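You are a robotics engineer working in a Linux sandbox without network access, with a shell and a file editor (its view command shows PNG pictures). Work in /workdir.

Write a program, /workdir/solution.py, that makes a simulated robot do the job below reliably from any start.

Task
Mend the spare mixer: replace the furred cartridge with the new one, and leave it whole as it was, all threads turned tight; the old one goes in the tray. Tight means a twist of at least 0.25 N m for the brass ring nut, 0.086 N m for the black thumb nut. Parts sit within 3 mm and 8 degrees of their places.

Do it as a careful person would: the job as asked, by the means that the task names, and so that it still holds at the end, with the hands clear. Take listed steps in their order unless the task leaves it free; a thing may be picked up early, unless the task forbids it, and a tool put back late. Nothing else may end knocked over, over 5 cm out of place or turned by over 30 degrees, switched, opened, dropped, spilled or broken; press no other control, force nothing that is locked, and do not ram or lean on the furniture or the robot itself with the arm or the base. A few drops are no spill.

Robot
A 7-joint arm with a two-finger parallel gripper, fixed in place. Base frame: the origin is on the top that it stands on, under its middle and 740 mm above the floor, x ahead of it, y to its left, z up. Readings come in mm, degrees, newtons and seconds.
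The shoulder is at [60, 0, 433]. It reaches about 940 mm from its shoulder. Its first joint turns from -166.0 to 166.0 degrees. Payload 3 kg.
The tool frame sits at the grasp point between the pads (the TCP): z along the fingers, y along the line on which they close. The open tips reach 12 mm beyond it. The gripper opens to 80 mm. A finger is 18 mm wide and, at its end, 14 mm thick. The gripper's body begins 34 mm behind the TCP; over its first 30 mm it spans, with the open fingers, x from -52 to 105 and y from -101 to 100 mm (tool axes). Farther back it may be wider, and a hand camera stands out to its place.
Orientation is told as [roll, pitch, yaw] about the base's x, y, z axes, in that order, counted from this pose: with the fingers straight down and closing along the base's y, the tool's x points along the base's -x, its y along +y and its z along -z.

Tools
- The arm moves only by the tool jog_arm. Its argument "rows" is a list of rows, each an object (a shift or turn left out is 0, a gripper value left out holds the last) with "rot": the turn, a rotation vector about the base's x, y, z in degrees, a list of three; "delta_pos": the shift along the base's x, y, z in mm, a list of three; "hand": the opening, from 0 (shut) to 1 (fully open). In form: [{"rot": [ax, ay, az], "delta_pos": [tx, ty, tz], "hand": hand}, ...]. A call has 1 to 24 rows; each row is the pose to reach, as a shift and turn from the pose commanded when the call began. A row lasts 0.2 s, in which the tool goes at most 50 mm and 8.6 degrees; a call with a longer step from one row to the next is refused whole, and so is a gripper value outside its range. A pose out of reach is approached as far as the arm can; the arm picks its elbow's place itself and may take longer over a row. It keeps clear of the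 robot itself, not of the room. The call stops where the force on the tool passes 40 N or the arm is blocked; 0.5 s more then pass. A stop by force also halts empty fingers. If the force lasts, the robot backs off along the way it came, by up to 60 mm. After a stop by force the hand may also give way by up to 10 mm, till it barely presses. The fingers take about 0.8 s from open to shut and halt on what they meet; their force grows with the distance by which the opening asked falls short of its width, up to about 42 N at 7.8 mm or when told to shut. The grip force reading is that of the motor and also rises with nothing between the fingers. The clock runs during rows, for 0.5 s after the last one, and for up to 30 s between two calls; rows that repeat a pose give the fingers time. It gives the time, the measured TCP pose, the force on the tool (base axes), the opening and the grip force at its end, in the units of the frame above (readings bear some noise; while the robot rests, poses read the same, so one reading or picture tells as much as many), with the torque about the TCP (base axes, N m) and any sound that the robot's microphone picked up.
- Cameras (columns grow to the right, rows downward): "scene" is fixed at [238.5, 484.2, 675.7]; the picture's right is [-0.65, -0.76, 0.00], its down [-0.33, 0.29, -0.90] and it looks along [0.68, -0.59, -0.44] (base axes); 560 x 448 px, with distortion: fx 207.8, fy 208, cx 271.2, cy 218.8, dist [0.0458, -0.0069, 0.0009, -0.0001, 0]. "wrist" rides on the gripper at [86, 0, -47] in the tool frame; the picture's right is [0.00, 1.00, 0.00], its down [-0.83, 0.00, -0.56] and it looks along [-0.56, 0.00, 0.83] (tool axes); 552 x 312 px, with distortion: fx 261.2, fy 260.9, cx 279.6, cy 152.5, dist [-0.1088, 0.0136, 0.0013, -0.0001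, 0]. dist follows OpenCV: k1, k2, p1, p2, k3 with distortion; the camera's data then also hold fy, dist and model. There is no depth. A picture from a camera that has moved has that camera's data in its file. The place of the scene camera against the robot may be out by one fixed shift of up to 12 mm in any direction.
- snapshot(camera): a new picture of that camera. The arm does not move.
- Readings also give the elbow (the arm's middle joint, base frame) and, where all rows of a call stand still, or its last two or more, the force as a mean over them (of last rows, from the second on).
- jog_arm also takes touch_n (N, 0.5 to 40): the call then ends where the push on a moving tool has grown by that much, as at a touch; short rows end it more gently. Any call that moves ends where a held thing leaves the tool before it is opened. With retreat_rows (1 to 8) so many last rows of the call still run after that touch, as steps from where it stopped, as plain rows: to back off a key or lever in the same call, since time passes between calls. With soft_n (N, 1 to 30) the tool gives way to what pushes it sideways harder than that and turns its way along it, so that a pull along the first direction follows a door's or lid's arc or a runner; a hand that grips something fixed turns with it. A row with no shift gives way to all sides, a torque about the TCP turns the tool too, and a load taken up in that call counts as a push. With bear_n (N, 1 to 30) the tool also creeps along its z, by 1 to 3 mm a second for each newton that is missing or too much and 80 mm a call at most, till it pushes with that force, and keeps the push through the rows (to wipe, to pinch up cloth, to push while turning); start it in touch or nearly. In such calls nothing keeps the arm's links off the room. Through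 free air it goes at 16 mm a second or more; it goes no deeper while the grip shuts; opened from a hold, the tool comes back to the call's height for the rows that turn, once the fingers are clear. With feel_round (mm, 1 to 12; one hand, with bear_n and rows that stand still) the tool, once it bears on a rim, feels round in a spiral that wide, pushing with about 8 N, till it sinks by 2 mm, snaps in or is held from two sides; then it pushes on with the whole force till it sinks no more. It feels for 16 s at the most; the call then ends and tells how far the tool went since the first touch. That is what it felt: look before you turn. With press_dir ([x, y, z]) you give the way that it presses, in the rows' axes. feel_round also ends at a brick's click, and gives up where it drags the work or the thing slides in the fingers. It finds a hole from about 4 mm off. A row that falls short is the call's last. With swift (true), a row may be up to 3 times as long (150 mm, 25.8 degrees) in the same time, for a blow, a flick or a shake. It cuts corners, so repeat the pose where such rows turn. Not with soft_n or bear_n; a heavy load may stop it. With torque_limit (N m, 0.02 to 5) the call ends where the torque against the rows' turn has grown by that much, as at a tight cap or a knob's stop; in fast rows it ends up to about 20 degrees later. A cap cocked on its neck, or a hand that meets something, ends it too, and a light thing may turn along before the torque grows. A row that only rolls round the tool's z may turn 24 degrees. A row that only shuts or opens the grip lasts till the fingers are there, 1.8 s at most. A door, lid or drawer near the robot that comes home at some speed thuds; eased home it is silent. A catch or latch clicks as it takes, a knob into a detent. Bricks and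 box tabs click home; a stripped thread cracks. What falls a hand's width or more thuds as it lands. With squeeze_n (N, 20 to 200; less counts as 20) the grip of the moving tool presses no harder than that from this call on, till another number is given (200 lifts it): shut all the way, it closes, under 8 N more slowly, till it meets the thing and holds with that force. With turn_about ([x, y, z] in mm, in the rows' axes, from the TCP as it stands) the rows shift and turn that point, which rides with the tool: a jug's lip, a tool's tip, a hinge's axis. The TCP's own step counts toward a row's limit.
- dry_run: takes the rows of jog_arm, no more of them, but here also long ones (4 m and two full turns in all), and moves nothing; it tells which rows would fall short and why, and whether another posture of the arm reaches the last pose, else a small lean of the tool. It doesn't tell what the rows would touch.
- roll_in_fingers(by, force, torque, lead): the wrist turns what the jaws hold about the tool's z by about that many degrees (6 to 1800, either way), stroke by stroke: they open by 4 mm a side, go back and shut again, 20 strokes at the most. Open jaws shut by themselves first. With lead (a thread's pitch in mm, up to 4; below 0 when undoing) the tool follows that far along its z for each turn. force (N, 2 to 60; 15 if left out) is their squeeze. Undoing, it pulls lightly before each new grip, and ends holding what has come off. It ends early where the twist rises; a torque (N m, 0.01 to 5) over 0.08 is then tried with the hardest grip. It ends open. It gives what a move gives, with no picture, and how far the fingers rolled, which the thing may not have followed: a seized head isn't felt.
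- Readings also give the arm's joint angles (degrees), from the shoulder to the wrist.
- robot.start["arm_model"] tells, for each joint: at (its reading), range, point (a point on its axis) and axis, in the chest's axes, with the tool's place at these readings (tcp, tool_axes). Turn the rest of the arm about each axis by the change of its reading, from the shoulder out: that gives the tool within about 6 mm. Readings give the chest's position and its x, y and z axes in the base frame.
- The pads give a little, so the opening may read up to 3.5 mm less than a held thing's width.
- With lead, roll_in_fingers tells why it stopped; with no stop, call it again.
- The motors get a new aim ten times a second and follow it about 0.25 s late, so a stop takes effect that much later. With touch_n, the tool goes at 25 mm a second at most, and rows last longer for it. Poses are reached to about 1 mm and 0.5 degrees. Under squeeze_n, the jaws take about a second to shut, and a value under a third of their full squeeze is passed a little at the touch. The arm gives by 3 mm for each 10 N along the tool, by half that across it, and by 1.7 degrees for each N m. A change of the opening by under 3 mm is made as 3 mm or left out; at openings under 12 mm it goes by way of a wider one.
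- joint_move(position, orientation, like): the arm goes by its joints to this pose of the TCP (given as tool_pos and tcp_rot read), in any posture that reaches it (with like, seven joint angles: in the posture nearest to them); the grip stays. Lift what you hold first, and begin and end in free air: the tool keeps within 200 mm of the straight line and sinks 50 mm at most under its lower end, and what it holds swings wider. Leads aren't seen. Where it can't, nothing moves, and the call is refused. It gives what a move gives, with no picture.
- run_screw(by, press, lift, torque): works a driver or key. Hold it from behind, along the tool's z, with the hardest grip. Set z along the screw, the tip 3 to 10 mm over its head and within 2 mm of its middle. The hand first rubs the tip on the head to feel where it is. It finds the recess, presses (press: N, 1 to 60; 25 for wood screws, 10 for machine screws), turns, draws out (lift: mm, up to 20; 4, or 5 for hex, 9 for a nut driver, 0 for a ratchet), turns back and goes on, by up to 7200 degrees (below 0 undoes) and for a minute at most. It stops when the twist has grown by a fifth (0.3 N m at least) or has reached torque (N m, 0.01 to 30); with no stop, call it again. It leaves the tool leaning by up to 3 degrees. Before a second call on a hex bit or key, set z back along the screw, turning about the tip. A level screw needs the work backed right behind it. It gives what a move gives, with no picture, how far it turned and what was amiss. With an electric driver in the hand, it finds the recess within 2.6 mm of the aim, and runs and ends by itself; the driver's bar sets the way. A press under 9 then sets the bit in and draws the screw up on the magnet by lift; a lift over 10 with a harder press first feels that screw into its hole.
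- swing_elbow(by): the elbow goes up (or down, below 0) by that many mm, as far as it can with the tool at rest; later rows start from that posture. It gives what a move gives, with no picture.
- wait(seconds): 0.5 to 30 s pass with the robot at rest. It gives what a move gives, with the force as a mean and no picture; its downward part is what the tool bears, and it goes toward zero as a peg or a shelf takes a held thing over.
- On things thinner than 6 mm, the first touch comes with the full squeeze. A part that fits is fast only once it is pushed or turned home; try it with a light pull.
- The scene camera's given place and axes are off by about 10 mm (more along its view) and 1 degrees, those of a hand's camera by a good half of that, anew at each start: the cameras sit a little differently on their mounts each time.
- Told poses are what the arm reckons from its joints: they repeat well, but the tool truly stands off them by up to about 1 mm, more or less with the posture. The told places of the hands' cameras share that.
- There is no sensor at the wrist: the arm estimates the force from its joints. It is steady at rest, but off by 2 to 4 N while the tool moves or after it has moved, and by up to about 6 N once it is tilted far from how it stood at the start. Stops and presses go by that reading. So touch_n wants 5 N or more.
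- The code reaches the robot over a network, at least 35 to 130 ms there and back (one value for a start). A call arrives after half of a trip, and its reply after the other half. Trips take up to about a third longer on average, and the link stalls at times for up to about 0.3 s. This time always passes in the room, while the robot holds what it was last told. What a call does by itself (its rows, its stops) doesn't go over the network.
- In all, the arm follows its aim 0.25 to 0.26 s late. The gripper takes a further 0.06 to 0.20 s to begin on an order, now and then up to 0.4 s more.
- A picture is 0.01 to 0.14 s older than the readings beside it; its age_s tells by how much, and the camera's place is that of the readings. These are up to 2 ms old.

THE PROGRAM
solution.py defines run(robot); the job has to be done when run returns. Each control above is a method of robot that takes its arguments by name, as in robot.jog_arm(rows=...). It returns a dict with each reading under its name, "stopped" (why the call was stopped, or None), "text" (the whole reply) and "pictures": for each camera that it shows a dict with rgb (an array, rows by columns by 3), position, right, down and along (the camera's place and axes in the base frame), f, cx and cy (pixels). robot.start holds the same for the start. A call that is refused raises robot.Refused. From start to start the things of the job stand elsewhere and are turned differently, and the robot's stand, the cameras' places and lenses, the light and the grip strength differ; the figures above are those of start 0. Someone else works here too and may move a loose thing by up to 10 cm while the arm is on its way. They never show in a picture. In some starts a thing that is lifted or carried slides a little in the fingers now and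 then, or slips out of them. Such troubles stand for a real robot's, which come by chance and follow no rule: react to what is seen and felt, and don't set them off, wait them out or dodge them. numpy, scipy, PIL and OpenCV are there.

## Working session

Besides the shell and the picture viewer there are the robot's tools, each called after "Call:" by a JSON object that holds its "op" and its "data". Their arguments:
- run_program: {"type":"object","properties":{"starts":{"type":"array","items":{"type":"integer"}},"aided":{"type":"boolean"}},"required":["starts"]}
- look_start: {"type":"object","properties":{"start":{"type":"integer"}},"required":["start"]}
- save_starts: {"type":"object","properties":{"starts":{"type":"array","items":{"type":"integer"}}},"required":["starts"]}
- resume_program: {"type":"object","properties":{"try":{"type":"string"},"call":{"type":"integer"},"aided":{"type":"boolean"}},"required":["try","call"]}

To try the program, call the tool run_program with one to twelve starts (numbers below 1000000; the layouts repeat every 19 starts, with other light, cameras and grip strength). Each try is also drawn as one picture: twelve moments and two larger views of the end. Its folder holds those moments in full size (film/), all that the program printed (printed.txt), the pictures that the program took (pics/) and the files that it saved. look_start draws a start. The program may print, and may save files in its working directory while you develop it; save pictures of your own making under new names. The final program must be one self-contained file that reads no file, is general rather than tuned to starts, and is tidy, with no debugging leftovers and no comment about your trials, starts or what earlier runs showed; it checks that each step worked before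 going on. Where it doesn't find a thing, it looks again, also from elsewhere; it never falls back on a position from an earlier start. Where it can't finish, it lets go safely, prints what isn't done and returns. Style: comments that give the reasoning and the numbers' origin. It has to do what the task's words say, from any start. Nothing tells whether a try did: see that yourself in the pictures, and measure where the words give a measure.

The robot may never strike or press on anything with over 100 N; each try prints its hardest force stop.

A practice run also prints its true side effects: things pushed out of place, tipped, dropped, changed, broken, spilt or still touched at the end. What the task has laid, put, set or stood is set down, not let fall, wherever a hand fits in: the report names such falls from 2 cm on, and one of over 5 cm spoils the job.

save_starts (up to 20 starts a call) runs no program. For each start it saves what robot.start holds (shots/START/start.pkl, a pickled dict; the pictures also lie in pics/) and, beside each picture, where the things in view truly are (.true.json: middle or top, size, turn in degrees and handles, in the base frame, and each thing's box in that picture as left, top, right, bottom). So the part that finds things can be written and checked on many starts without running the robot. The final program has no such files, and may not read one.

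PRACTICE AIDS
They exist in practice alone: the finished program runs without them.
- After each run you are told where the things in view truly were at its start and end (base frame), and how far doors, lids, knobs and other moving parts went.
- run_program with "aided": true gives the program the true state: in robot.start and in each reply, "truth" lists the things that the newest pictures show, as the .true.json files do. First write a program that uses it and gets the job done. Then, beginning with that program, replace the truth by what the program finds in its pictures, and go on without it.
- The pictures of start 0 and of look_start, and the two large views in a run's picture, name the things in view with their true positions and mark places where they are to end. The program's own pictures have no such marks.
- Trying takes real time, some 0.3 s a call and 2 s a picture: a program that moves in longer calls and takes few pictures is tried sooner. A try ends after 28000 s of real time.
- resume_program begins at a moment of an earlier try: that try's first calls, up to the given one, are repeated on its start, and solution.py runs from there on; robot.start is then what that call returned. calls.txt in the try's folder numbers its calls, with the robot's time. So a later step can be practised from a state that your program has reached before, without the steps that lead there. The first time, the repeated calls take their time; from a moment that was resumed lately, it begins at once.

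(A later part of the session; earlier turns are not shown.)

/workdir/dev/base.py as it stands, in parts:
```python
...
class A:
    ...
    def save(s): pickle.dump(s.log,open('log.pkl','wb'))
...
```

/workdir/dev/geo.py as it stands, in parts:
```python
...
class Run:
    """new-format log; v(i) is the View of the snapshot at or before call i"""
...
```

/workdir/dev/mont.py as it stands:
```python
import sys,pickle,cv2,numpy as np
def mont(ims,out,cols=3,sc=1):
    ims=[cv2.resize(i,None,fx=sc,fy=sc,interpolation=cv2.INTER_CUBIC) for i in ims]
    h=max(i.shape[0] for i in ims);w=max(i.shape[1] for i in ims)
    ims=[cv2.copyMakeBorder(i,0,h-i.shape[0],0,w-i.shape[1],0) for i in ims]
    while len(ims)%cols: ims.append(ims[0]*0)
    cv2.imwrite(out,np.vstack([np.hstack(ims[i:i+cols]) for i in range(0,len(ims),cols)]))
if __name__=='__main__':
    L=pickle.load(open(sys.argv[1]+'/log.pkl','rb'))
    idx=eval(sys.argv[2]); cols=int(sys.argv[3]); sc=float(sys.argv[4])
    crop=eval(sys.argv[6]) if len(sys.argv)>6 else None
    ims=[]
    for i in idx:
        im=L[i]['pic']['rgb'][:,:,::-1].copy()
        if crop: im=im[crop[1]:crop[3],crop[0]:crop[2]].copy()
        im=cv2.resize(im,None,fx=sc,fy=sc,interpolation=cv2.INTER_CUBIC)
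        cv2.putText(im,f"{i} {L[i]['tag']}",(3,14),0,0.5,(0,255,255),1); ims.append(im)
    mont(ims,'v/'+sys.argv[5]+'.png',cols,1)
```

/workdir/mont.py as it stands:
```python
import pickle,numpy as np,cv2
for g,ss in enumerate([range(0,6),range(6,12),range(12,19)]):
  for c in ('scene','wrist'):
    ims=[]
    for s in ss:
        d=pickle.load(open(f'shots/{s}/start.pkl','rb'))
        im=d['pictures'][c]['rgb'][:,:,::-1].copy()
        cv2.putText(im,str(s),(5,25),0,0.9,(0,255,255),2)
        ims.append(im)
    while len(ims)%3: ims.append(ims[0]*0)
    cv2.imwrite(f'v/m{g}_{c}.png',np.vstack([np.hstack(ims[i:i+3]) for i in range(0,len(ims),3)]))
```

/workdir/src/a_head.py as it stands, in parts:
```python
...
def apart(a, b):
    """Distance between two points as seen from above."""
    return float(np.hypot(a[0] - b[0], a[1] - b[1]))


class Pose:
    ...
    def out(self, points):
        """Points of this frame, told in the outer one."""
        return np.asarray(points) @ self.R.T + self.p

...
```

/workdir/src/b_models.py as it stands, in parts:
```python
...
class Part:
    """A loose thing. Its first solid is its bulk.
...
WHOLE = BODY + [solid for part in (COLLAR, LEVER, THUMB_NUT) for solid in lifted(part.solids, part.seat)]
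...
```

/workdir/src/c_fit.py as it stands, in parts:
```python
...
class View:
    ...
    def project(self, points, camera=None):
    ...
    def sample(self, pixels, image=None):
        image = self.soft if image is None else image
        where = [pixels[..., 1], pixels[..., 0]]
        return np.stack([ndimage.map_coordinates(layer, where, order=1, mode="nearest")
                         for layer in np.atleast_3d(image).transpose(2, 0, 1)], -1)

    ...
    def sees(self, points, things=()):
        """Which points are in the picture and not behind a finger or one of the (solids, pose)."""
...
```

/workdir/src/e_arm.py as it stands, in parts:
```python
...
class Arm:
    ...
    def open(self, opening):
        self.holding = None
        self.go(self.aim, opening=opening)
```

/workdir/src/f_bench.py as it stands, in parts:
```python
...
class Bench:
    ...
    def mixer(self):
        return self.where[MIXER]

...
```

```bash
cd /workdir && cat src/h_job.py; cat dev/wrap.py dev/build.py dev/h8.py
```

```text
# ------------------------------------------------------------------- the job

STROKE = 240.0          # of the wrist's 328 degrees
THREAD = 1100.0         # both nuts go three turns and a little from catching to tight
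PITCH = {THUMB_NUT: 0.7, RING_NUT: 1.5}
TIGHT = {THUMB_NUT: 0.086, RING_NUT: 0.25}
PUSH = 31.0             # push fits take up to 25 N, and the force reading is up to 4 N off
TRIES = 6


class Fitter(Handler):
    """The work on the mixer."""

    def __init__(self, robot):
        super().__init__(robot)
        self.felt = []

    # ---- the mixer's axis

    def feel_axis(self):
        """A grip on something fast pulls the hand onto its middle, along the line on which the fingers close."""
        tool = self.arm.pose
        self.felt.append((tool.R[:2, 1], tool.R[:2, 1] @ tool.p[:2]))
        trace("felt", self.arm.at[5], tool.R[:2, 1] @ (tool.p - self.bench.mixer.p)[:2], self.on_axis(0) - self.bench.mixer.p, "q3", self.arm.reply["joint angles"][2], self.arm.opening)

    def on_axis(self, z):
        """A point of the mixer's axis: the last grips decide, and the pictures where they leave it open."""
        lines = self.felt[-10:] + [(0.3 * way, 0.3 * way @ self.bench.mixer.p[:2]) for way in np.eye(2)]
        return at_height(np.linalg.lstsq(*map(np.array, zip(*lines)), rcond=None)[0], z)

    def go_over_mixer(self, aim, opening=None):
        """Travel to an aim over the mixer, and check that the mixer is still there."""
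        self.travel(aim, opening)
        pose = self.confirm(MIXER)
        if apart(pose.p, self.on_axis(0)) > 3 or abs(wrap(pose.yaw - self.bench.mixer.yaw)) > 2:
            self.missed = MIXER
            raise Setback("the mixer has shifted")

    def see_on_mixer(self, part):
        """The part's pose if it is on the mixer, in its seat or caught higher up; else None."""
        bench = self.bench
        self.go_over_mixer(aim_at(self.on_axis(CLEAR + 10), easiest(bench.mixer.yaw + 45, bench.mixer.p)), WIDE)
        view, others = self.arm.look(), bench.things(part)
        pose, score = max((fit_pose([view], part.solids, upright(self.on_axis(z), bench.mixer.yaw), (5, 3, 2, 2),
                                    (1, 1, 3), (1, 1, 5), others) for z in np.arange(part.seat, entry(part) + 3, 4)),
                          key=second)
        trace("seated", part.name, score, painted(view, part, pose), pose.p - bench.seat(part).p, pose.tilt, wrap(pose.yaw - bench.mixer.yaw))
        return pose if likeness(view, part, pose, score) > SURE else None

    # ---- taking apart

    def grip_aim(self, part, yaw):
        """The aim for a part on the mixer. For a grip below LOWEST, the hand swings the palm off the stud."""
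        z = self.bench.where[part].p[2] + part.grip
        if z < LOWEST and part not in PITCH:
            return aim_at(self.on_axis(z), yaw, 40 * towards(yaw + 90))
        return aim_at(self.on_axis(max(z, LOWEST)), yaw)

    def grip_in_place(self, part, yaw):
        """Shut the fingers on a part that is on the mixer."""
        arm, aim = self.arm, self.grip_aim(part, yaw)
        self.go_over_mixer(raised(aim, max(30, CLEAR - aim[2])), part.width + PLAY)
        arm.go(raised(aim, 25))
        self.close_on(part, aim)
        self.feel_axis()
        self.held.p = arm.pose.into(self.on_axis(self.bench.where[part].p[2]))

    def twist(self, part, angle):
        """One stroke with a nut, following its thread."""
        arm = self.arm
        rows = int(abs(angle) / 20) + 1
        way = aim_at(Z * max(PITCH[part] * angle / 360, LOWEST - 0.5 - arm.aim[2]), angle)
        if not arm.follow([arm.aim + way * row / rows for row in range(1, rows + 1)]):
            raise Setback(f"the {part.name} jams")
        self.feel_axis()

    def regrip(self, part, yaw):
        arm = self.arm
        arm.open(part.width + 12)
        arm.go(self.grip_aim(part, arm.aim[5]))
        arm.go(self.grip_aim(part, yaw))
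        if not arm.shut(part):
            raise Setback(f"the fingers missed the {part.name}")
        self.feel_axis()

    def comes_off(self):
        """A light pull: 3 mm are 10 N if the nut is on its thread, and the hand then stays behind."""
        arm = self.arm
        aim, before = arm.aim, arm.at[2]
        arm.go(raised(aim, before + 3 - aim[2]), step=1.6)
        loose = arm.at[2] - before > 1.8
        trace("pull", before - aim[2], arm.at[2] - before, arm.upward_force)
        arm.go(aim)
        return loose

    def unscrew(self, part):
        start = easy_yaw(self.bench.mixer.p) - STROKE / 2
        self.grip_in_place(part, start)
        for stroke in range(1, 11):
            self.twist(part, STROKE)
            if stroke * STROKE > THREAD / 2 and self.comes_off():
                return
            self.regrip(part, start)
            foot = self.on_axis(part.seat + PITCH[part] * min(stroke * STROKE, THREAD) / 360)
            self.held = self.arm.pose.inverse() @ upright(foot, start)
        raise Setback(f"the {part.name} doesn't come off its thread")

    def take_off(self, part):
        """Take a part off the mixer and lift it clear."""
        arm, pose = self.arm, self.bench.where[part]
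        if part in PITCH:
            self.unscrew(part)
        else:
            self.grip_in_place(part, easiest(pose.yaw + part.ways[0], pose.p))
        aim = np.r_[self.on_axis(arm.aim[2]), arm.aim[3:]]
        if not (arm.go(raised(aim, 20), step=2.5) and arm.go(raised(aim, entry(part) + 25 - pose.p[2]), step=8)):
            raise Setback(f"the {part.name} is stuck")

    def remove(self, part):
        """See to it that a part is off the mixer and out of its way."""
        bench = self.bench
        if bench.where[part].out(part.points)[:, 2].min() > 2 * BOARD_TOP:
            (self.take_off if bench.on_mixer(part) else self.pick)(part)
            self.put_down(self.free_spots())
            self.confirm(part)

    def discard(self, part):
        """Stand a part in the tray, from the mixer or from wherever it has got to."""
        tray = self.locate(TRAY)
        if not self.bench.in_tray(part):
            spots = [(np.hypot(x, y) / 5, at_height(tray.out([x, y, 0]), tray.p[2] + TRAY_FLOOR))
                     for x in range(-12, 13, 6) for y in range(-36, 37, 12)]
            (self.take_off if self.bench.on_mixer(part) else self.pick)(part)
            self.put_down(spots, margin=3, tips=(0, 6, 12, 18), into=TRAY)
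            self.confirm(part)

    # ---- building up

    def stand_ready(self, part):
        """Get a part upright in a place where the hand can take it as the mixer needs it."""
        for _ in range(TRIES):
            if self.ready(part, self.grasp(part)):
                return
            self.pick(part)
            self.put_down(self.free_spots())
            self.locate(part)
        raise Trouble(f"the {part.name} won't stand upright")

    def lower_on(self, part, yaw, foot):
        """Lower the held part along the mixer's axis till its foot is at this height, or the palm at the stud.

        The fits have about 1 mm of play. Where it lands on a rim instead, it is lifted and
        tried a little turned and aside, first across the fingers, where it is known least.
        """
        arm = self.arm

        def aim(height, x=0, y=0, angle=0):
            aim = aim_at(self.on_axis(height), yaw + angle)
            aim[:3] += pose_of(aim).R @ ([x, y, 0] - self.held.p)
            return raised(aim, max(0, LOWEST - aim[2]))

        self.go_over_mixer(aim(entry(part) + 25))
        straight = self.check_hold()
        for aside in ((0, 0, 0), (0.7, 0, 0), (-0.7, 0, 0), (0, 0.7, 3), (0, -0.7, -3), (1.4, 0, -2), (-1.4, 0, 2),
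                      (0, 0, 6), (0, 0, -6), (2.2, 0, 0), (-2.2, 0, 0)):
            if not straight:
                raise Setback(f"the {part.name} sits askew in the fingers")
            arm.go(aim(entry(part) + 5, *aside), step=4, touch_n=7)
            arm.settle(arm.aim)
            arm.go(aim(foot - 2, *aside), step=2, touch_n=7)
            if arm.at[2] > aim(foot + 2)[2]:
                straight = self.check_hold()
            trace("lower", part.name, aside, (arm.pose @ self.held).p[2], arm.reply["contact_force"], arm.at - aim(foot, *aside))
            if arm.at[2] < aim(foot + 2)[2] + 0.5:
                self.bench.note(part, self.bench.seat(part))
                return
            arm.go(aim(entry(part) + 8, *aside), step=8)
            straight = self.check_hold()
        raise Setback(f"the {part.name} doesn't go on")

    def press(self):
        """Push down, ever harder up to PUSH, till the hand sinks no more; then ease off."""
        arm, zero = self.arm, self.arm.upward_force
        for _ in range(15):
            before, lack = arm.at[2], PUSH - (arm.upward_force - zero)
            # The arm gives 3 mm for each 10 N.
            if not arm.go(raised(arm.aim, -min(7, 0.3 * lack)), step=2) or (lack < 3 and before - arm.at[2] < 0.3):
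                break
            trace("press", arm.at[2], arm.aim[2], arm.reply["contact_force"], arm.reply.get("heard"))
        arm.go(raised(arm.aim, arm.at[2] - arm.aim[2]))

    def push_in_cartridge(self, yaw):
        """Its seal bites 14 mm over the seat. Where the lug then stops on the rim, a small turn finds the notch."""
        arm = self.arm
        self.lower_on(NEW, yaw, NEW.seat + 16)
        for angle in (0, 4, -4, 8, -8):
            arm.go(np.r_[arm.aim[:5], yaw + angle])
            self.press()
            self.check_hold()
            if (arm.pose @ self.held).p[2] < NEW.seat + 4:
                break
        arm.go(np.r_[arm.aim[:5], yaw])

    def click_on_collar(self, yaw):
        """The stud keeps a gripping hand from following it down, so the fingertips press on its top."""
        arm = self.arm
        arm.heard = ""
        self.lower_on(COLLAR, yaw, COLLAR.seat)
        self.let_go(COLLAR)
        top = aim_at(self.on_axis(COLLAR.seat + COLLAR.points[:, 2].max() + 12), yaw)
        arm.go(raised(top, 20), opening=30)
        arm.go(top, step=2, touch_n=7)
        self.press()
        if "snap" not in arm.heard:
            raise Setback("the collar doesn't click on")

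    def slip_on_lever(self, yaw):
        """It goes on as the stem's square is turned, and then over the spout within their play."""
        self.lower_on(LEVER, yaw + wrap(self.bench.where[NEW].yaw - self.bench.mixer.yaw) / 2, LEVER.seat)
        self.arm.go(np.r_[self.arm.aim[:5], yaw])

    def screw_on(self, part):
        """Start a nut on its thread, run it down till the fingers slide on it, and try its twist."""
        arm = self.arm
        start = easy_yaw(self.bench.mixer.p) + STROKE / 2
        self.lower_on(part, start, part.seat + PITCH[part] * THREAD / 360)
        for _ in range(3):
            self.twist(part, -STROKE)
            if not self.comes_off():
                break
            self.regrip(part, start)
        else:
            raise Setback(f"the {part.name} doesn't catch its thread")
        for _ in range(int(THREAD / STROKE)):
            self.regrip(part, start)
            self.twist(part, -STROKE)
        self.regrip(part, start - 100)
        arm.holding = None
        arm.note(self.robot.roll_in_fingers(by=720, force=20, torque=1.5 * TIGHT[part], lead=PITCH[part]))
        arm.aim = arm.at
        if "rose to the torque" not in arm.reply["text"]:
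            raise Setback(f"the {part.name} doesn't get tight")

    def refit(self, part):
        """Put a part on the mixer and check that it sits right. One that sits wrong there comes off first."""
        bench = self.bench
        if bench.on_mixer(part):
            self.remove(part)
            self.locate(part)
        self.stand_ready(part)
        self.pick(part)
        if part in PITCH:
            self.screw_on(part)
        else:
            fit = {NEW: self.push_in_cartridge, COLLAR: self.click_on_collar, LEVER: self.slip_on_lever}[part]
            fit(self.yaw_to_fit(self.held))
        self.let_go(part)
        pose = self.see_on_mixer(part)
        # The job allows 3 mm and 8 degrees; the picture tells them to about 1 mm and 1.5 degrees.
        if not pose or abs(pose.p[2] - part.seat) > 2 or max(pose.tilt, abs(wrap(pose.yaw - bench.mixer.yaw))) > 6.5:
            raise Setback(f"the {part.name} doesn't sit right")
        bench.note(part, pose)

    # ---- setbacks

    def free_hand(self, part):
        """Put down a part that is still being carried, let go of any other, and lift the hand clear."""
        arm, bench = self.arm, self.bench
        if self.held:
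            bench.note(part, arm.pose @ self.held)
        if arm.holding and not bench.on_mixer(part):
            self.check_hold()
            self.put_down(self.free_spots())
        elif arm.aim[2] < CLEAR or self.held:
            self.let_go(part)
        arm.go(raised(arm.aim, max(0, CLEAR - arm.aim[2])))

    def recover(self, part):
        """After a setback, see where things have got to."""
        bench = self.bench
        self.free_hand(part)
        if self.missed is MIXER:
            self.felt = []
            self.locate(MIXER)
        self.missed = None
        pose = apart(bench.where[part].p, bench.mixer.p) < 40 and self.see_on_mixer(part)
        if not pose:
            bench.note(part, Pose(at_height(bench.where[part].p, BOARD_TOP), bench.where[part].R))
        bench.note(part, pose or self.locate(part))

    def persist(self, step, part):
        """Do a step, and begin it anew after each setback."""
        for attempt in range(TRIES):
            try:
                if attempt:
                    self.recover(part)
                return step(part)
            except Setback as setback:
                trace("SETBACK", setback)
                print(f"Setback: {setback}.")
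        raise Trouble(f"{TRIES} tries with the {part.name} have failed")


def run(robot):
    fitter = Fitter(robot)
    steps = [(fitter.locate, NEW, "found")]
    steps += [(fitter.remove, part, "taken off") for part in (THUMB_NUT, LEVER, COLLAR, RING_NUT)]
    steps += [(fitter.discard, OLD, "put in the tray")]
    steps += [(fitter.refit, part, "fitted") for part in (NEW, RING_NUT, COLLAR, LEVER, THUMB_NUT)]
    try:
        fitter.survey()
        if fitter.bench.where[NEW].tilt > 45:       # standing it up takes room, so it comes first
            steps.insert(1, (fitter.stand_ready, NEW, "stood up"))
        while steps:
            fitter.persist(*steps[0][:2])
            steps.pop(0)
        fitter.arm.go(raised(fitter.arm.aim, 100))
        print("The mixer is mended.")
    except (Trouble, Setback, robot.Refused) as trouble:
        trace("TROUBLE", trouble)
        print(f"Stopped, since {trouble}. Not done:", ", ".join(f"{part.name} {state}" for _, part, state in steps))
        with contextlib.suppress(Trouble, Setback, robot.Refused):
            fitter.free_hand(steps[0][1])


# ===== dev wrapper =====
import pickle as _pk, traceback as _tb, time as _tm
_LOG=[]; _TR=[]; _REPLAY=None
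def _fmt(a):
    if isinstance(a,(float,np.floating)): return f'{a:.2f}'
    if isinstance(a,np.ndarray): return '['+' '.join(f'{x:.1f}' if abs(x)>9 else f'{x:.2f}' for x in a.ravel())+']'
    if isinstance(a,(list,tuple)): return '('+' '.join(map(_fmt,a))+')'
    if isinstance(a,str) and '\n' in a: return ' | '.join(l for l in a.split('\n') if not l.startswith(('elbow','chest','joint','time_s','tool_pos','tcp_rot','contact_force','opening','grip_force','mean force','stops so')))
    return str(a)
def trace(*a):
    t=next((r['time_s'] for _,_,r in _LOG[::-1] if isinstance(r,dict) and 'time_s' in r),0)
    _TR.append(f'{len(_LOG)-1} {t:.0f}s '+' '.join(map(_fmt,a)))
class _Proxy:
    def __init__(s,robot,old=()):
        s._r=robot; s._old=list(old); s.Refused=robot.Refused
        s.start=s._old[0][2] if old else robot.start; _LOG.append(('start',{},s.start))
    def __getattr__(s,name):
        def call(**kw):
            if len(_LOG)<len(s._old):
                n,k,r=s._old[len(_LOG)]; assert n==name,(len(_LOG),n,name)
                if n=='jog_arm':
                    d=np.abs(np.r_[k['rows'][-1]['delta_pos'],k['rows'][-1]['rot']]-np.r_[kw['rows'][-1]['delta_pos'],kw['rows'][-1]['rot']]).max()
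                    if d>.5: trace('REPLAY DIFF',d)
                kw=k
            else:
                try: r=getattr(s._r,name)(**kw)
                except s.Refused as e: r=str(e)
            _LOG.append((name,kw,r))
            if isinstance(r,str): trace('REFUSED',name,r); raise s.Refused(r)
            if r.get('heard') or (r.get('stopped') and 'touch_n' not in kw) or 'out of reach' in r['text']: trace('!!',name,r['text'])
            return r
        return call
_run=run
def run(robot):
    old=_pk.load(open(_REPLAY[0],'rb'))[:_REPLAY[1]+1] if _REPLAY else ()
    try: _run(_Proxy(robot,old))
    except Exception: e=_tb.format_exc(); _TR.append(e); print(e[-400:])
    finally:
        trace('END cpu',_tm.process_time()); print(_TR[-1])
        open('trace.txt','w').write('\n'.join(_TR)+'\n'); _pk.dump(_LOG,open('log.pkl','wb'))
"""build.py [final | RUN CALL]: src/*.py -> solution.py"""
import sys,glob,re
s=''.join(open(f).read() for f in sorted(glob.glob('/workdir/src/*.py')))
if sys.argv[1:]==['final']: s=re.sub(r'(?m)^ *trace\(.*\n','',s)
else:
    s+=open('/workdir/dev/wrap.py').read()
    if len(sys.argv)==3: s+=f'_REPLAY=("/workdir/runs/{sys.argv[1]}/log.pkl",{sys.argv[2]})\n'
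open('/workdir/solution.py','w').write(s); compile(s,'s','exec'); print(len(s.split('\n')),'lines')
exec(open('/workdir/dev/geo.py').read())
import re
for s in range(38,50):
    R=Run(f'015_start{s}'); o=[]
    for i in R.snaps[7:]:
        v=R.v(i)
        if apart(v.tool.p,R.mixer.p)<8 and v.tool.p[2]>200:
            p,sc=fit_pose([v],MIXER.shape,R.mixer,(6,4,2,2),*FLAT,[(WHOLE[3:4],R.mixer)]); o.append((sc,painted(v,MIXER,p),apart(p.p,R.mixer.p),abs(wrap(p.yaw-R.mixer.yaw))))
    print(s,len(o),np.min(o,0).round(2)[:2],np.median(o,0).round(2),np.max(o,0).round(2)[2:])
```

```bash
cd /workdir && cat dev/geo.py && cat > dev/h9.py <<'E'
exec(open('/workdir/dev/geo.py').read())
ims=[]
for s in range(38,50):
    R=Run(f'015_start{s}'); o=[]
    for i in R.snaps[7:]:
        v=R.v(i)
        if apart(v.tool.p,R.mixer.p)<8 and v.tool.p[2]>200:
            pts=R.mixer.out([(x,y,34.6) for x in range(-50,100,5) for y in range(-55,56,5)])
            pts=pts[v.sees(pts,[(WHOLE[1:],R.mixer)])]
            t=np.log((v.sample(v.project(pts))+4)/v.grey); l=t[:,1]
            o.append((np.median(l),np.median(t[:,0]-l),np.median(t[:,2]-l)))
            if len(o)==1: ims.append(v.rgb.astype(np.uint8))
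    print(s,len(o),np.min(o,0).round(2),np.median(o,0).round(2),np.max(o,0).round(2))
from PIL import Image
Image.fromarray(np.vstack([np.hstack(ims[i:i+3]) for i in range(0,12,3)])).save('/workdir/v/a.png')
E
python dev/h9.py
```

```text
import sys,pickle,glob,json,copy
sys.path.insert(0,'/workdir/dev')
for f in sorted(glob.glob('/workdir/src/[a-f]_*.py')): exec(compile(open(f).read(),f,'exec'))
from mont import mont
R0=np.diag([-1.,1,-1])
def toolpose(r): return Pose(r['tool_pos'],Rotation.from_euler('xyz',r['tcp_rot'],degrees=True).as_matrix()@R0)
def load(run,mount=None):
    V=[]
    for l in pickle.load(open(f'/workdir/runs/{run}/log.pkl','rb')):
        v=View(l['pic'],toolpose(l['reading']),mount,l['reading']['opening']); v.tag=l['tag']; v.T={t['name']:t for t in l['snap'].get('truth',[]) if 'centre' in t}; V.append(v)
    return V
def moved(solids,z):
    out=[copy.copy(s) for s in solids]
    for s in out: s.pose=Pose((0,0,z))@s.pose
    return out
def draw(v,things,sc=3,crop=None,gam=1,pad=12,size=None):
    im=(255*(v.rgb[:,:,::-1]/255)**gam).astype('u1'); P=[v.outline(s,p)[1] for s,p in things]; A=np.vstack(P) if P else np.zeros((0,2))
    if crop is None: crop=(0,0,*v.size)
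    if crop=='auto':
        if not len(A): A=np.array([[0,0],v.size])
        c=(A.min(0)+A.max(0))/2; h=(A.max(0)-A.min(0)).max()/2+pad; crop=(max(0,int(c[0]-h)),max(0,int(c[1]-h)),int(c[0]+h),int(c[1]+h))
        if size: sc=size/(2*h)
    im=cv2.resize(im[crop[1]:crop[3],crop[0]:crop[2]],None,fx=sc,fy=sc,interpolation=cv2.INTER_CUBIC)
    for q in (A-crop[:2]+.5)*sc-.5: cv2.circle(im,(int(round(q[0]*4)),int(round(q[1]*4))),4,(0,255,0),-1,16,2)
    return im
from scipy.spatial import cKDTree
def cal(st):
    p,R,q,S=pickle.load(open('/workdir/dev/cal.pkl','rb'))[st]; return Pose(p,R),Pose(q,S)
def fitdims(make,P,items,reaches=(3,2,2),prior=3):
    """items: (view,pose,others)"""
    P=dict(P); K=list(P)
    for reach in reaches:
        J=[];r=[];W=[]
        for v,pose,oth in items:
            S=make(**P); pts,px,nm=v.outline(S,pose,oth,2)
            if not len(pts): continue
            off,w=v.nearest_edges(px,nm,reach); eye=pose.into(v.camera.p)
            def near(S):
                E=[s.edges(eye,.3) for s in S]; D=np.vstack([e[0] for e in E]); T=np.vstack([e[1] for e in E]); i=cKDTree(D).query(pts)[1]
                q=D[i]+T[i]*np.sum((pts-D[i])*T[i],1)[:,None]; return np.sum((v.project(pose.out(q))-px)*nm,1)
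            b=near(S); J.append(np.stack([(near(make(**{**P,k:P[k]+.1}))-b)/.1 for k in K],1)); r.append(-off); W.append(w)
        J=np.vstack(J); r=np.concatenate(r); W=np.concatenate(W); d=np.zeros(len(K))
        for sc in np.geomspace(reach,max(.4,reach/5),6):
            t=W/(1+((r+J@d)/sc)**2)**2; H=J.T@(J*t[:,None])+np.eye(len(K))/prior**2; d=-np.linalg.solve(H,J.T@(t*r))
        for k,x in zip(K,d): P[k]+=x
    sd=np.sqrt(np.diag(np.linalg.inv(H)))
    print(' '.join(f'{k}={P[k]:.1f}({s:.1f})' for k,s in zip(K,sd)),'score',np.mean(np.minimum(1,2*W)*(abs(r+J@d)<.8)).round(2)); return P
class Run:
    """new-format log; v(i) is the View of the snapshot at or before call i"""
    def __init__(s,name):
        s.dir=glob.glob(f'/workdir/runs/{name}')[0]; s.L=pickle.load(open(s.dir+'/log.pkl','rb')); s.snaps=[i for i,l in enumerate(s.L) if l[0]=='snapshot']
        s.mount=s.grey=None
        try: s.mount,s.mixer,s.grey=[Pose(*x) if isinstance(x,tuple) else x for x in pickle.load(open(f'/tmp/cal_{s.dir.split("/")[-1]}','rb'))]
        except FileNotFoundError:
            V=[s.v(i) for i in s.snaps[:7]]; b=find_board(V[:1]); q,_=find_mixer(V[:4],b); s.mixer,_=calibrate(V,q,[BOARD]+WHOLE,(5,3,2,2)); s.mount=V[0].mount; s.grey=board_grey(V[0],b)
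            pickle.dump([(s.mount.p,s.mount.R),(s.mixer.p,s.mixer.R),s.grey],open(f'/tmp/cal_{s.dir.split("/")[-1]}','wb'))
    def r(s,i): return next(l[2] for l in s.L[i::-1] if isinstance(l[2],dict) and 'tool_pos' in l[2])
    def v(s,i):
        i=max(k for k in s.snaps if k<=i); r=s.r(i); p=s.L[i][2]
        v=View(p['pictures']['wrist'],toolpose(r),s.mount,r['opening'],s.grey); v.T={t['name']:t for t in p.get('truth',[]) if 'centre' in t}; v.i=i; return v
    def bench(s): return Bench(s.mixer,[s.v(i) for i in s.snaps[:7]])
def lab(im,t): cv2.putText(im,str(t),(3,14),0,.5,(0,255,255)); return im
38 15 [-0.18 -0.06  0.07] [-0.07 -0.05  0.07] [ 0.14 -0.05  0.08]
39 15 [-0.29 -0.06  0.07] [-0.15 -0.05  0.07] [ 0.03 -0.05  0.07]
40 15 [-0.24 -0.05  0.07] [-0.08 -0.05  0.07] [ 0.09 -0.05  0.08]
41 11 [-0.37 -0.05  0.07] [-0.2  -0.05  0.08] [-0.05 -0.05  0.08]
42 19 [-0.29 -0.05  0.06] [-0.15 -0.05  0.07] [-0.   -0.05  0.07]
43 20 [-0.3  -0.05  0.08] [-0.18 -0.05  0.08] [ 0.04 -0.05  0.09]
44 5 [-0.2  -0.05  0.07] [-0.16 -0.05  0.07] [-0.05 -0.05  0.07]
45 15 [-0.31 -0.06  0.06] [-0.2  -0.05  0.07] [ 0.05 -0.05  0.08]
46 15 [-0.27 -0.05  0.07] [-0.17 -0.05  0.07] [-0.05 -0.04  0.08]
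47 11 [-0.15 -0.05  0.06] [-0.08 -0.05  0.07] [ 0.05 -0.05  0.07]
48 16 [-0.18 -0.05  0.07] [-0.12 -0.05  0.07] [-0.01 -0.05  0.08]
49 15 [-0.27 -0.05  0.06] [-0.09 -0.05  0.07] [ 0.07 -0.04  0.07]
```

View /workdir/v/a.png

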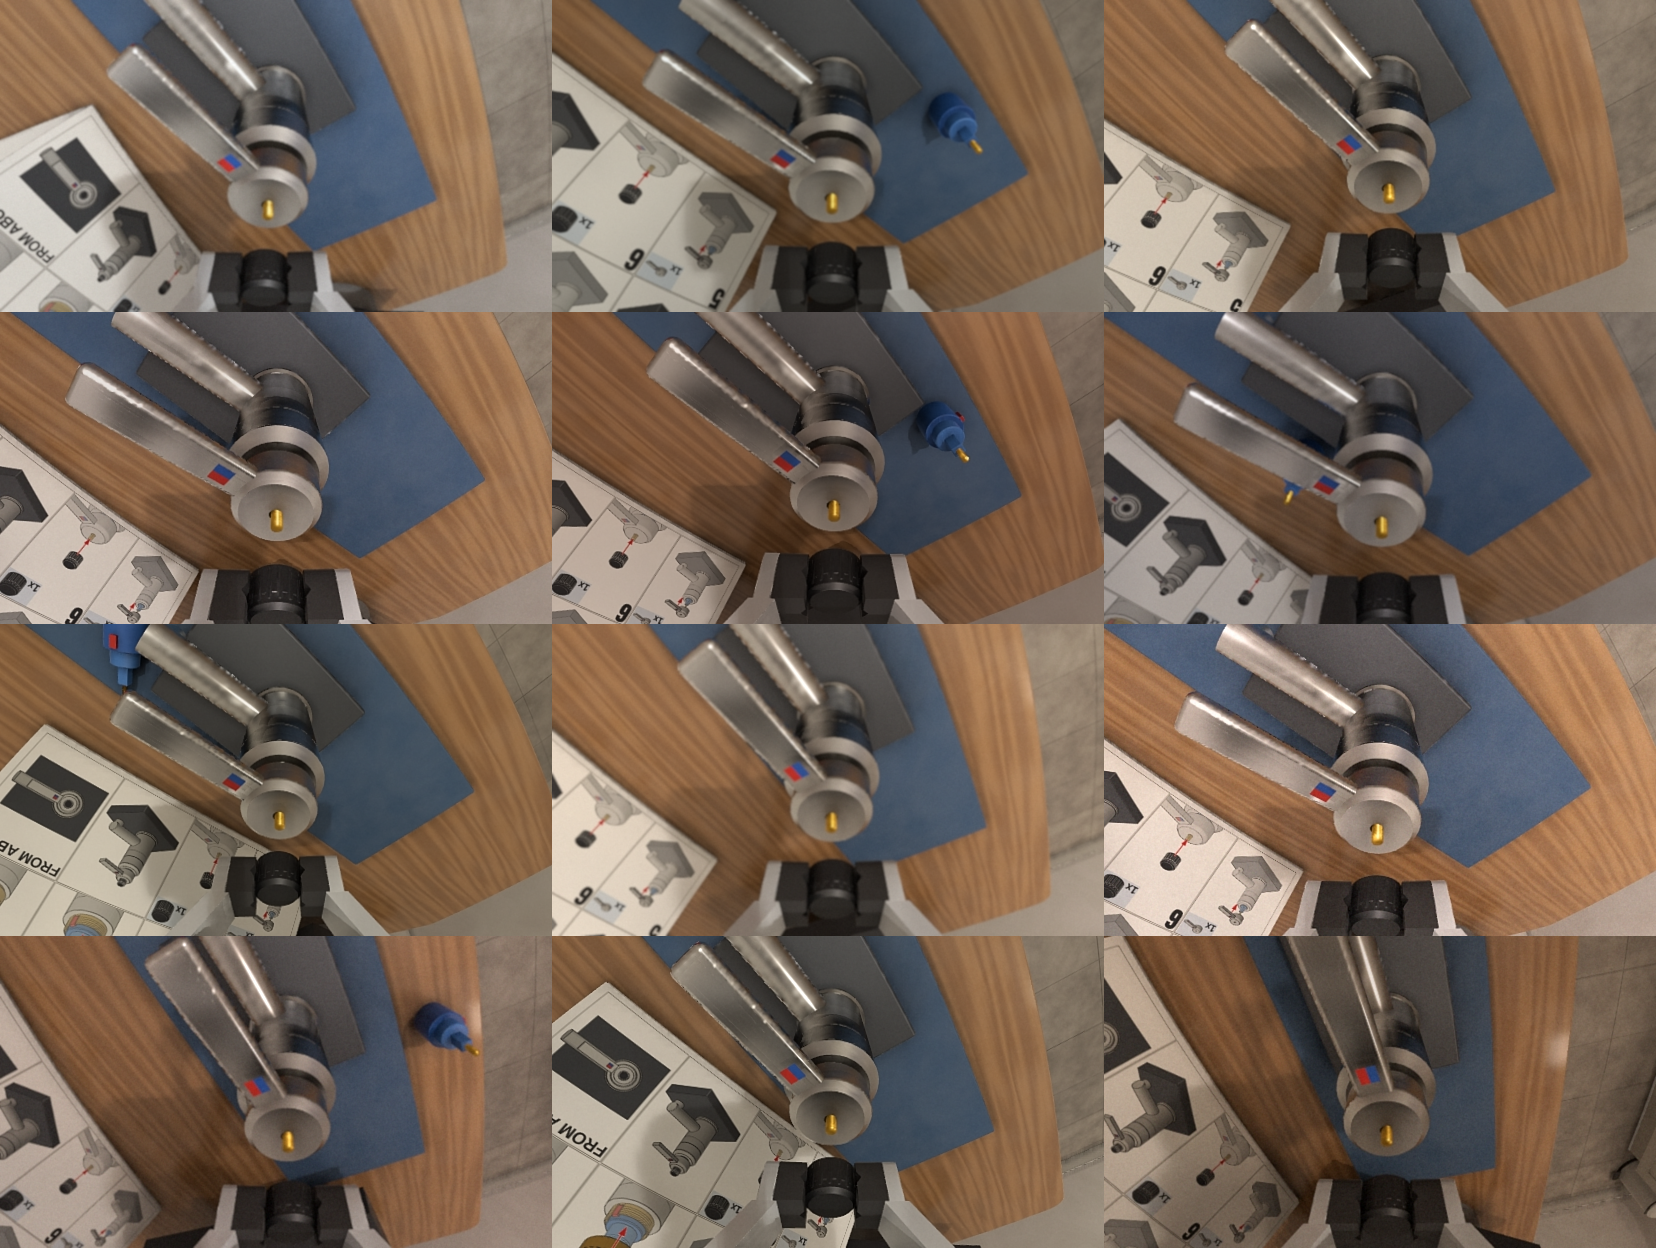

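```bash
cd /workdir && python - <<'E'
import sys; sys.path.insert(0,'/workdir/dev'); from ed import ed
ed('c','''        # and lug (0.9, 0), fur (0.07, -0.18), and chrome and black (0, 0).''','''        # and lug (0.9, 0), fur (0.07, -0.18), plinth (-0.05, 0.07), chrome and black (0, 0).''',
'''            "chrome": [plain, (light, -0.2, 0.1)],''','''            "slate": [(np.abs(blue - red - 0.12), 0.16, 0.08), (light, 0.5, 0.25)],
            "chrome": [plain, (light, -0.2, 0.1)],''')
ed('b','Part("mixer", "black"','Part("mixer", "slate"')
E
python dev/h8.py && python dev/build.py && cp -r src old/src_017
```

```text
38 15 [0.53 0.5 ] [0.63 0.66 0.8  0.08] [1.27 0.48]
39 15 [0.52 0.58] [0.65 0.68 0.72 0.07] [1.25 0.19]
40 15 [0.57 0.58] [0.62 0.63 0.76 0.15] [1.63 0.93]
41 11 [0.67 0.62] [0.75 0.64 0.42 0.04] [0.74 0.2 ]
42 19 [0.57 0.6 ] [0.7  0.68 0.39 0.13] [0.67 0.76]
43 20 [0.58 0.58] [0.66 0.7  0.73 0.06] [1.28 0.35]
44 5 [0.6  0.62] [0.74 0.63 0.49 0.05] [0.73 0.33]
45 15 [0.48 0.6 ] [0.64 0.68 0.53 0.04] [0.97 0.43]
46 15 [0.63 0.61] [0.74 0.67 0.34 0.2 ] [0.99 0.44]
47 11 [0.36 0.53] [0.66 0.63 0.46 0.06] [1.2 0.9]
48 16 [0.56 0.59] [0.7  0.63 0.57 0.14] [1.02 0.24]
49 15 [0.57 0.57] [0.72 0.64 0.42 0.13] [0.94 0.43]
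1613 lines
```

Call:
{"op": "run_program", "data": {"starts": [42,44,47], "aided": true}}

```text
start 42: the program ran to its end; ended at 728 s after 462 calls; force stops 0; side effects: none; picture: runs/017_start42/film.png
truly, at the start (base frame, mm): new cartridge middle [397.0, 558.0, 19.0], turned -89.0 degrees; chrome tap lever middle [240.0, 403.0, 161.0], turned 90.0 degrees; chrome collar middle [240.0, 370.0, 127.0], turned 90.0 degrees; black thumb nut middle [240.0, 370.0, 174.0], turned 90.0 degrees; tray top [240.0, 645.0, 14.0], turned 90.0 degrees; tap leaflet middle [-164.0, 448.0, 133.0], turned 95.0 degrees
truly, at the end (base frame, mm): new cartridge middle [240.0, 372.0, 135.0], turned 90.0 degrees; chrome tap lever middle [105.0, 588.0, 15.0], turned 90.0 degrees; chrome collar middle [240.0, 370.0, 127.0], turned 90.0 degrees; furred cartridge middle [238.0, 646.0, 54.0], turned 90.0 degrees; tray top [240.0, 645.0, 14.0], turned 90.0 degrees; tray middle [240.0, 645.0, 24.0], turned 90.0 degrees; spare mixer middle [240.0, 402.0, 67.0], turned 90.0 degrees; tap parts board middle [240.0, 400.0, 5.0], turned 90.0 degrees; tap leaflet middle [-164.0, 448.0, 133.0], turned 95.0 degrees
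solution.py:860: RuntimeWarning: invalid value encountered in cast
  cells = np.round((self.board.into(points)[:, :2] + self.HALF) / self.CELL).astype(int)
Setback: the fingers met something over the lever.
Setback: the fingers met something over the lever.
Setback: the fingers met something over the lever.
Setback: the fingers met something over the lever.
Setback: the fingers met something over the lever.
Setback: the fingers met something over the lever.
Stopped, since 6 tries with the lever have failed. Not done: lever fitted, thumb nut fitted
462 728s END cpu 70.11

start 44: the program ran to its end; ended at 619 s after 383 calls; force stops 0; side effects: none; picture: runs/017_start44/film.png
truly, at the start (base frame, mm): new cartridge middle [345.0, 637.0, 50.0], turned 27.0 degrees; chrome tap lever middle [340.0, 503.0, 161.0], turned 90.0 degrees; chrome collar middle [340.0, 470.0, 127.0], turned 90.0 degrees; black thumb nut middle [340.0, 470.0, 174.0], turned 90.0 degrees; tray top [340.0, 745.0, 14.0], turned 90.0 degrees; tap leaflet middle [65.0, 443.0, 133.0], turned 94.0 degrees
truly, at the end (base frame, mm): chrome tap lever middle [340.0, 504.0, 161.0], turned 91.0 degrees; chrome collar middle [341.0, 470.0, 127.0], turned 87.0 degrees; black thumb nut middle [341.0, 470.0, 174.0], turned -175.0 degrees; furred cartridge middle [341.0, 747.0, 54.0], turned 90.0 degrees; tray top [340.0, 745.0, 14.0], turned 90.0 degrees; spare mixer middle [341.0, 501.0, 67.0], turned 90.0 degrees; tap parts board middle [340.0, 500.0, 5.0], turned 90.0 degrees; tap leaflet middle [65.0, 443.0, 133.0], turned 94.0 degrees; tray middle [340.0, 745.0, 24.0], turned 90.0 degrees
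solution.py:860: RuntimeWarning: invalid value encountered in cast
  cells = np.round((self.board.into(points)[:, :2] + self.HALF) / self.CELL).astype(int)
The mixer is mended.
383 619s END cpu 27.65

start 47: the program ran to its end; ended at 546 s after 343 calls; force stops 0; side effects: none; picture: runs/017_start47/film.png
truly, at the start (base frame, mm): new cartridge middle [137.0, 584.0, 50.0], turned -155.0 degrees; chrome tap lever middle [140.0, 453.0, 161.0], turned 90.0 degrees; chrome collar middle [140.0, 420.0, 127.0], turned 90.0 degrees; black thumb nut middle [140.0, 420.0, 174.0], turned 90.0 degrees; tray top [140.0, 695.0, 14.0], turned 90.0 degrees; tap leaflet middle [-243.0, 429.0, 133.0], turned 75.0 degrees; spare mixer middle [140.0, 451.0, 67.0], turned 90.0 degrees
truly, at the end (base frame, mm): new cartridge middle [141.0, 423.0, 135.0], turned 91.0 degrees; chrome tap lever middle [15.0, 399.0, 15.0], turned 76.0 degrees; brass ring nut middle [123.0, 284.0, 18.0], turned -51.0 degrees; chrome collar middle [-11.0, 529.0, 14.0], turned 91.0 degrees; black thumb nut middle [201.0, 336.0, 17.0], turned 88.0 degrees; furred cartridge middle [151.0, 697.0, 54.0], turned 90.0 degrees; tray top [140.0, 696.0, 14.0], turned 90.0 degrees; spare mixer middle [140.0, 452.0, 67.0], turned 90.0 degrees; tap parts board middle [140.0, 450.0, 5.0], turned 90.0 degrees; tray middle [140.0, 696.0, 24.0], turned 90.0 degrees; tap leaflet middle [-243.0, 429.0, 133.0], turned 75.0 degrees
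Setback: the lever has slipped out of the fingers.
Setback: the lever isn't where it was.
Setback: the ring nut has slipped out of the fingers.
Setback: the ring nut isn't where it was.
Stopped, since the hand can't get at the ring nut. Not done: ring nut fitted, collar fitted, lever fitted, thumb nut fitted
343 546s END cpu 37.83
```

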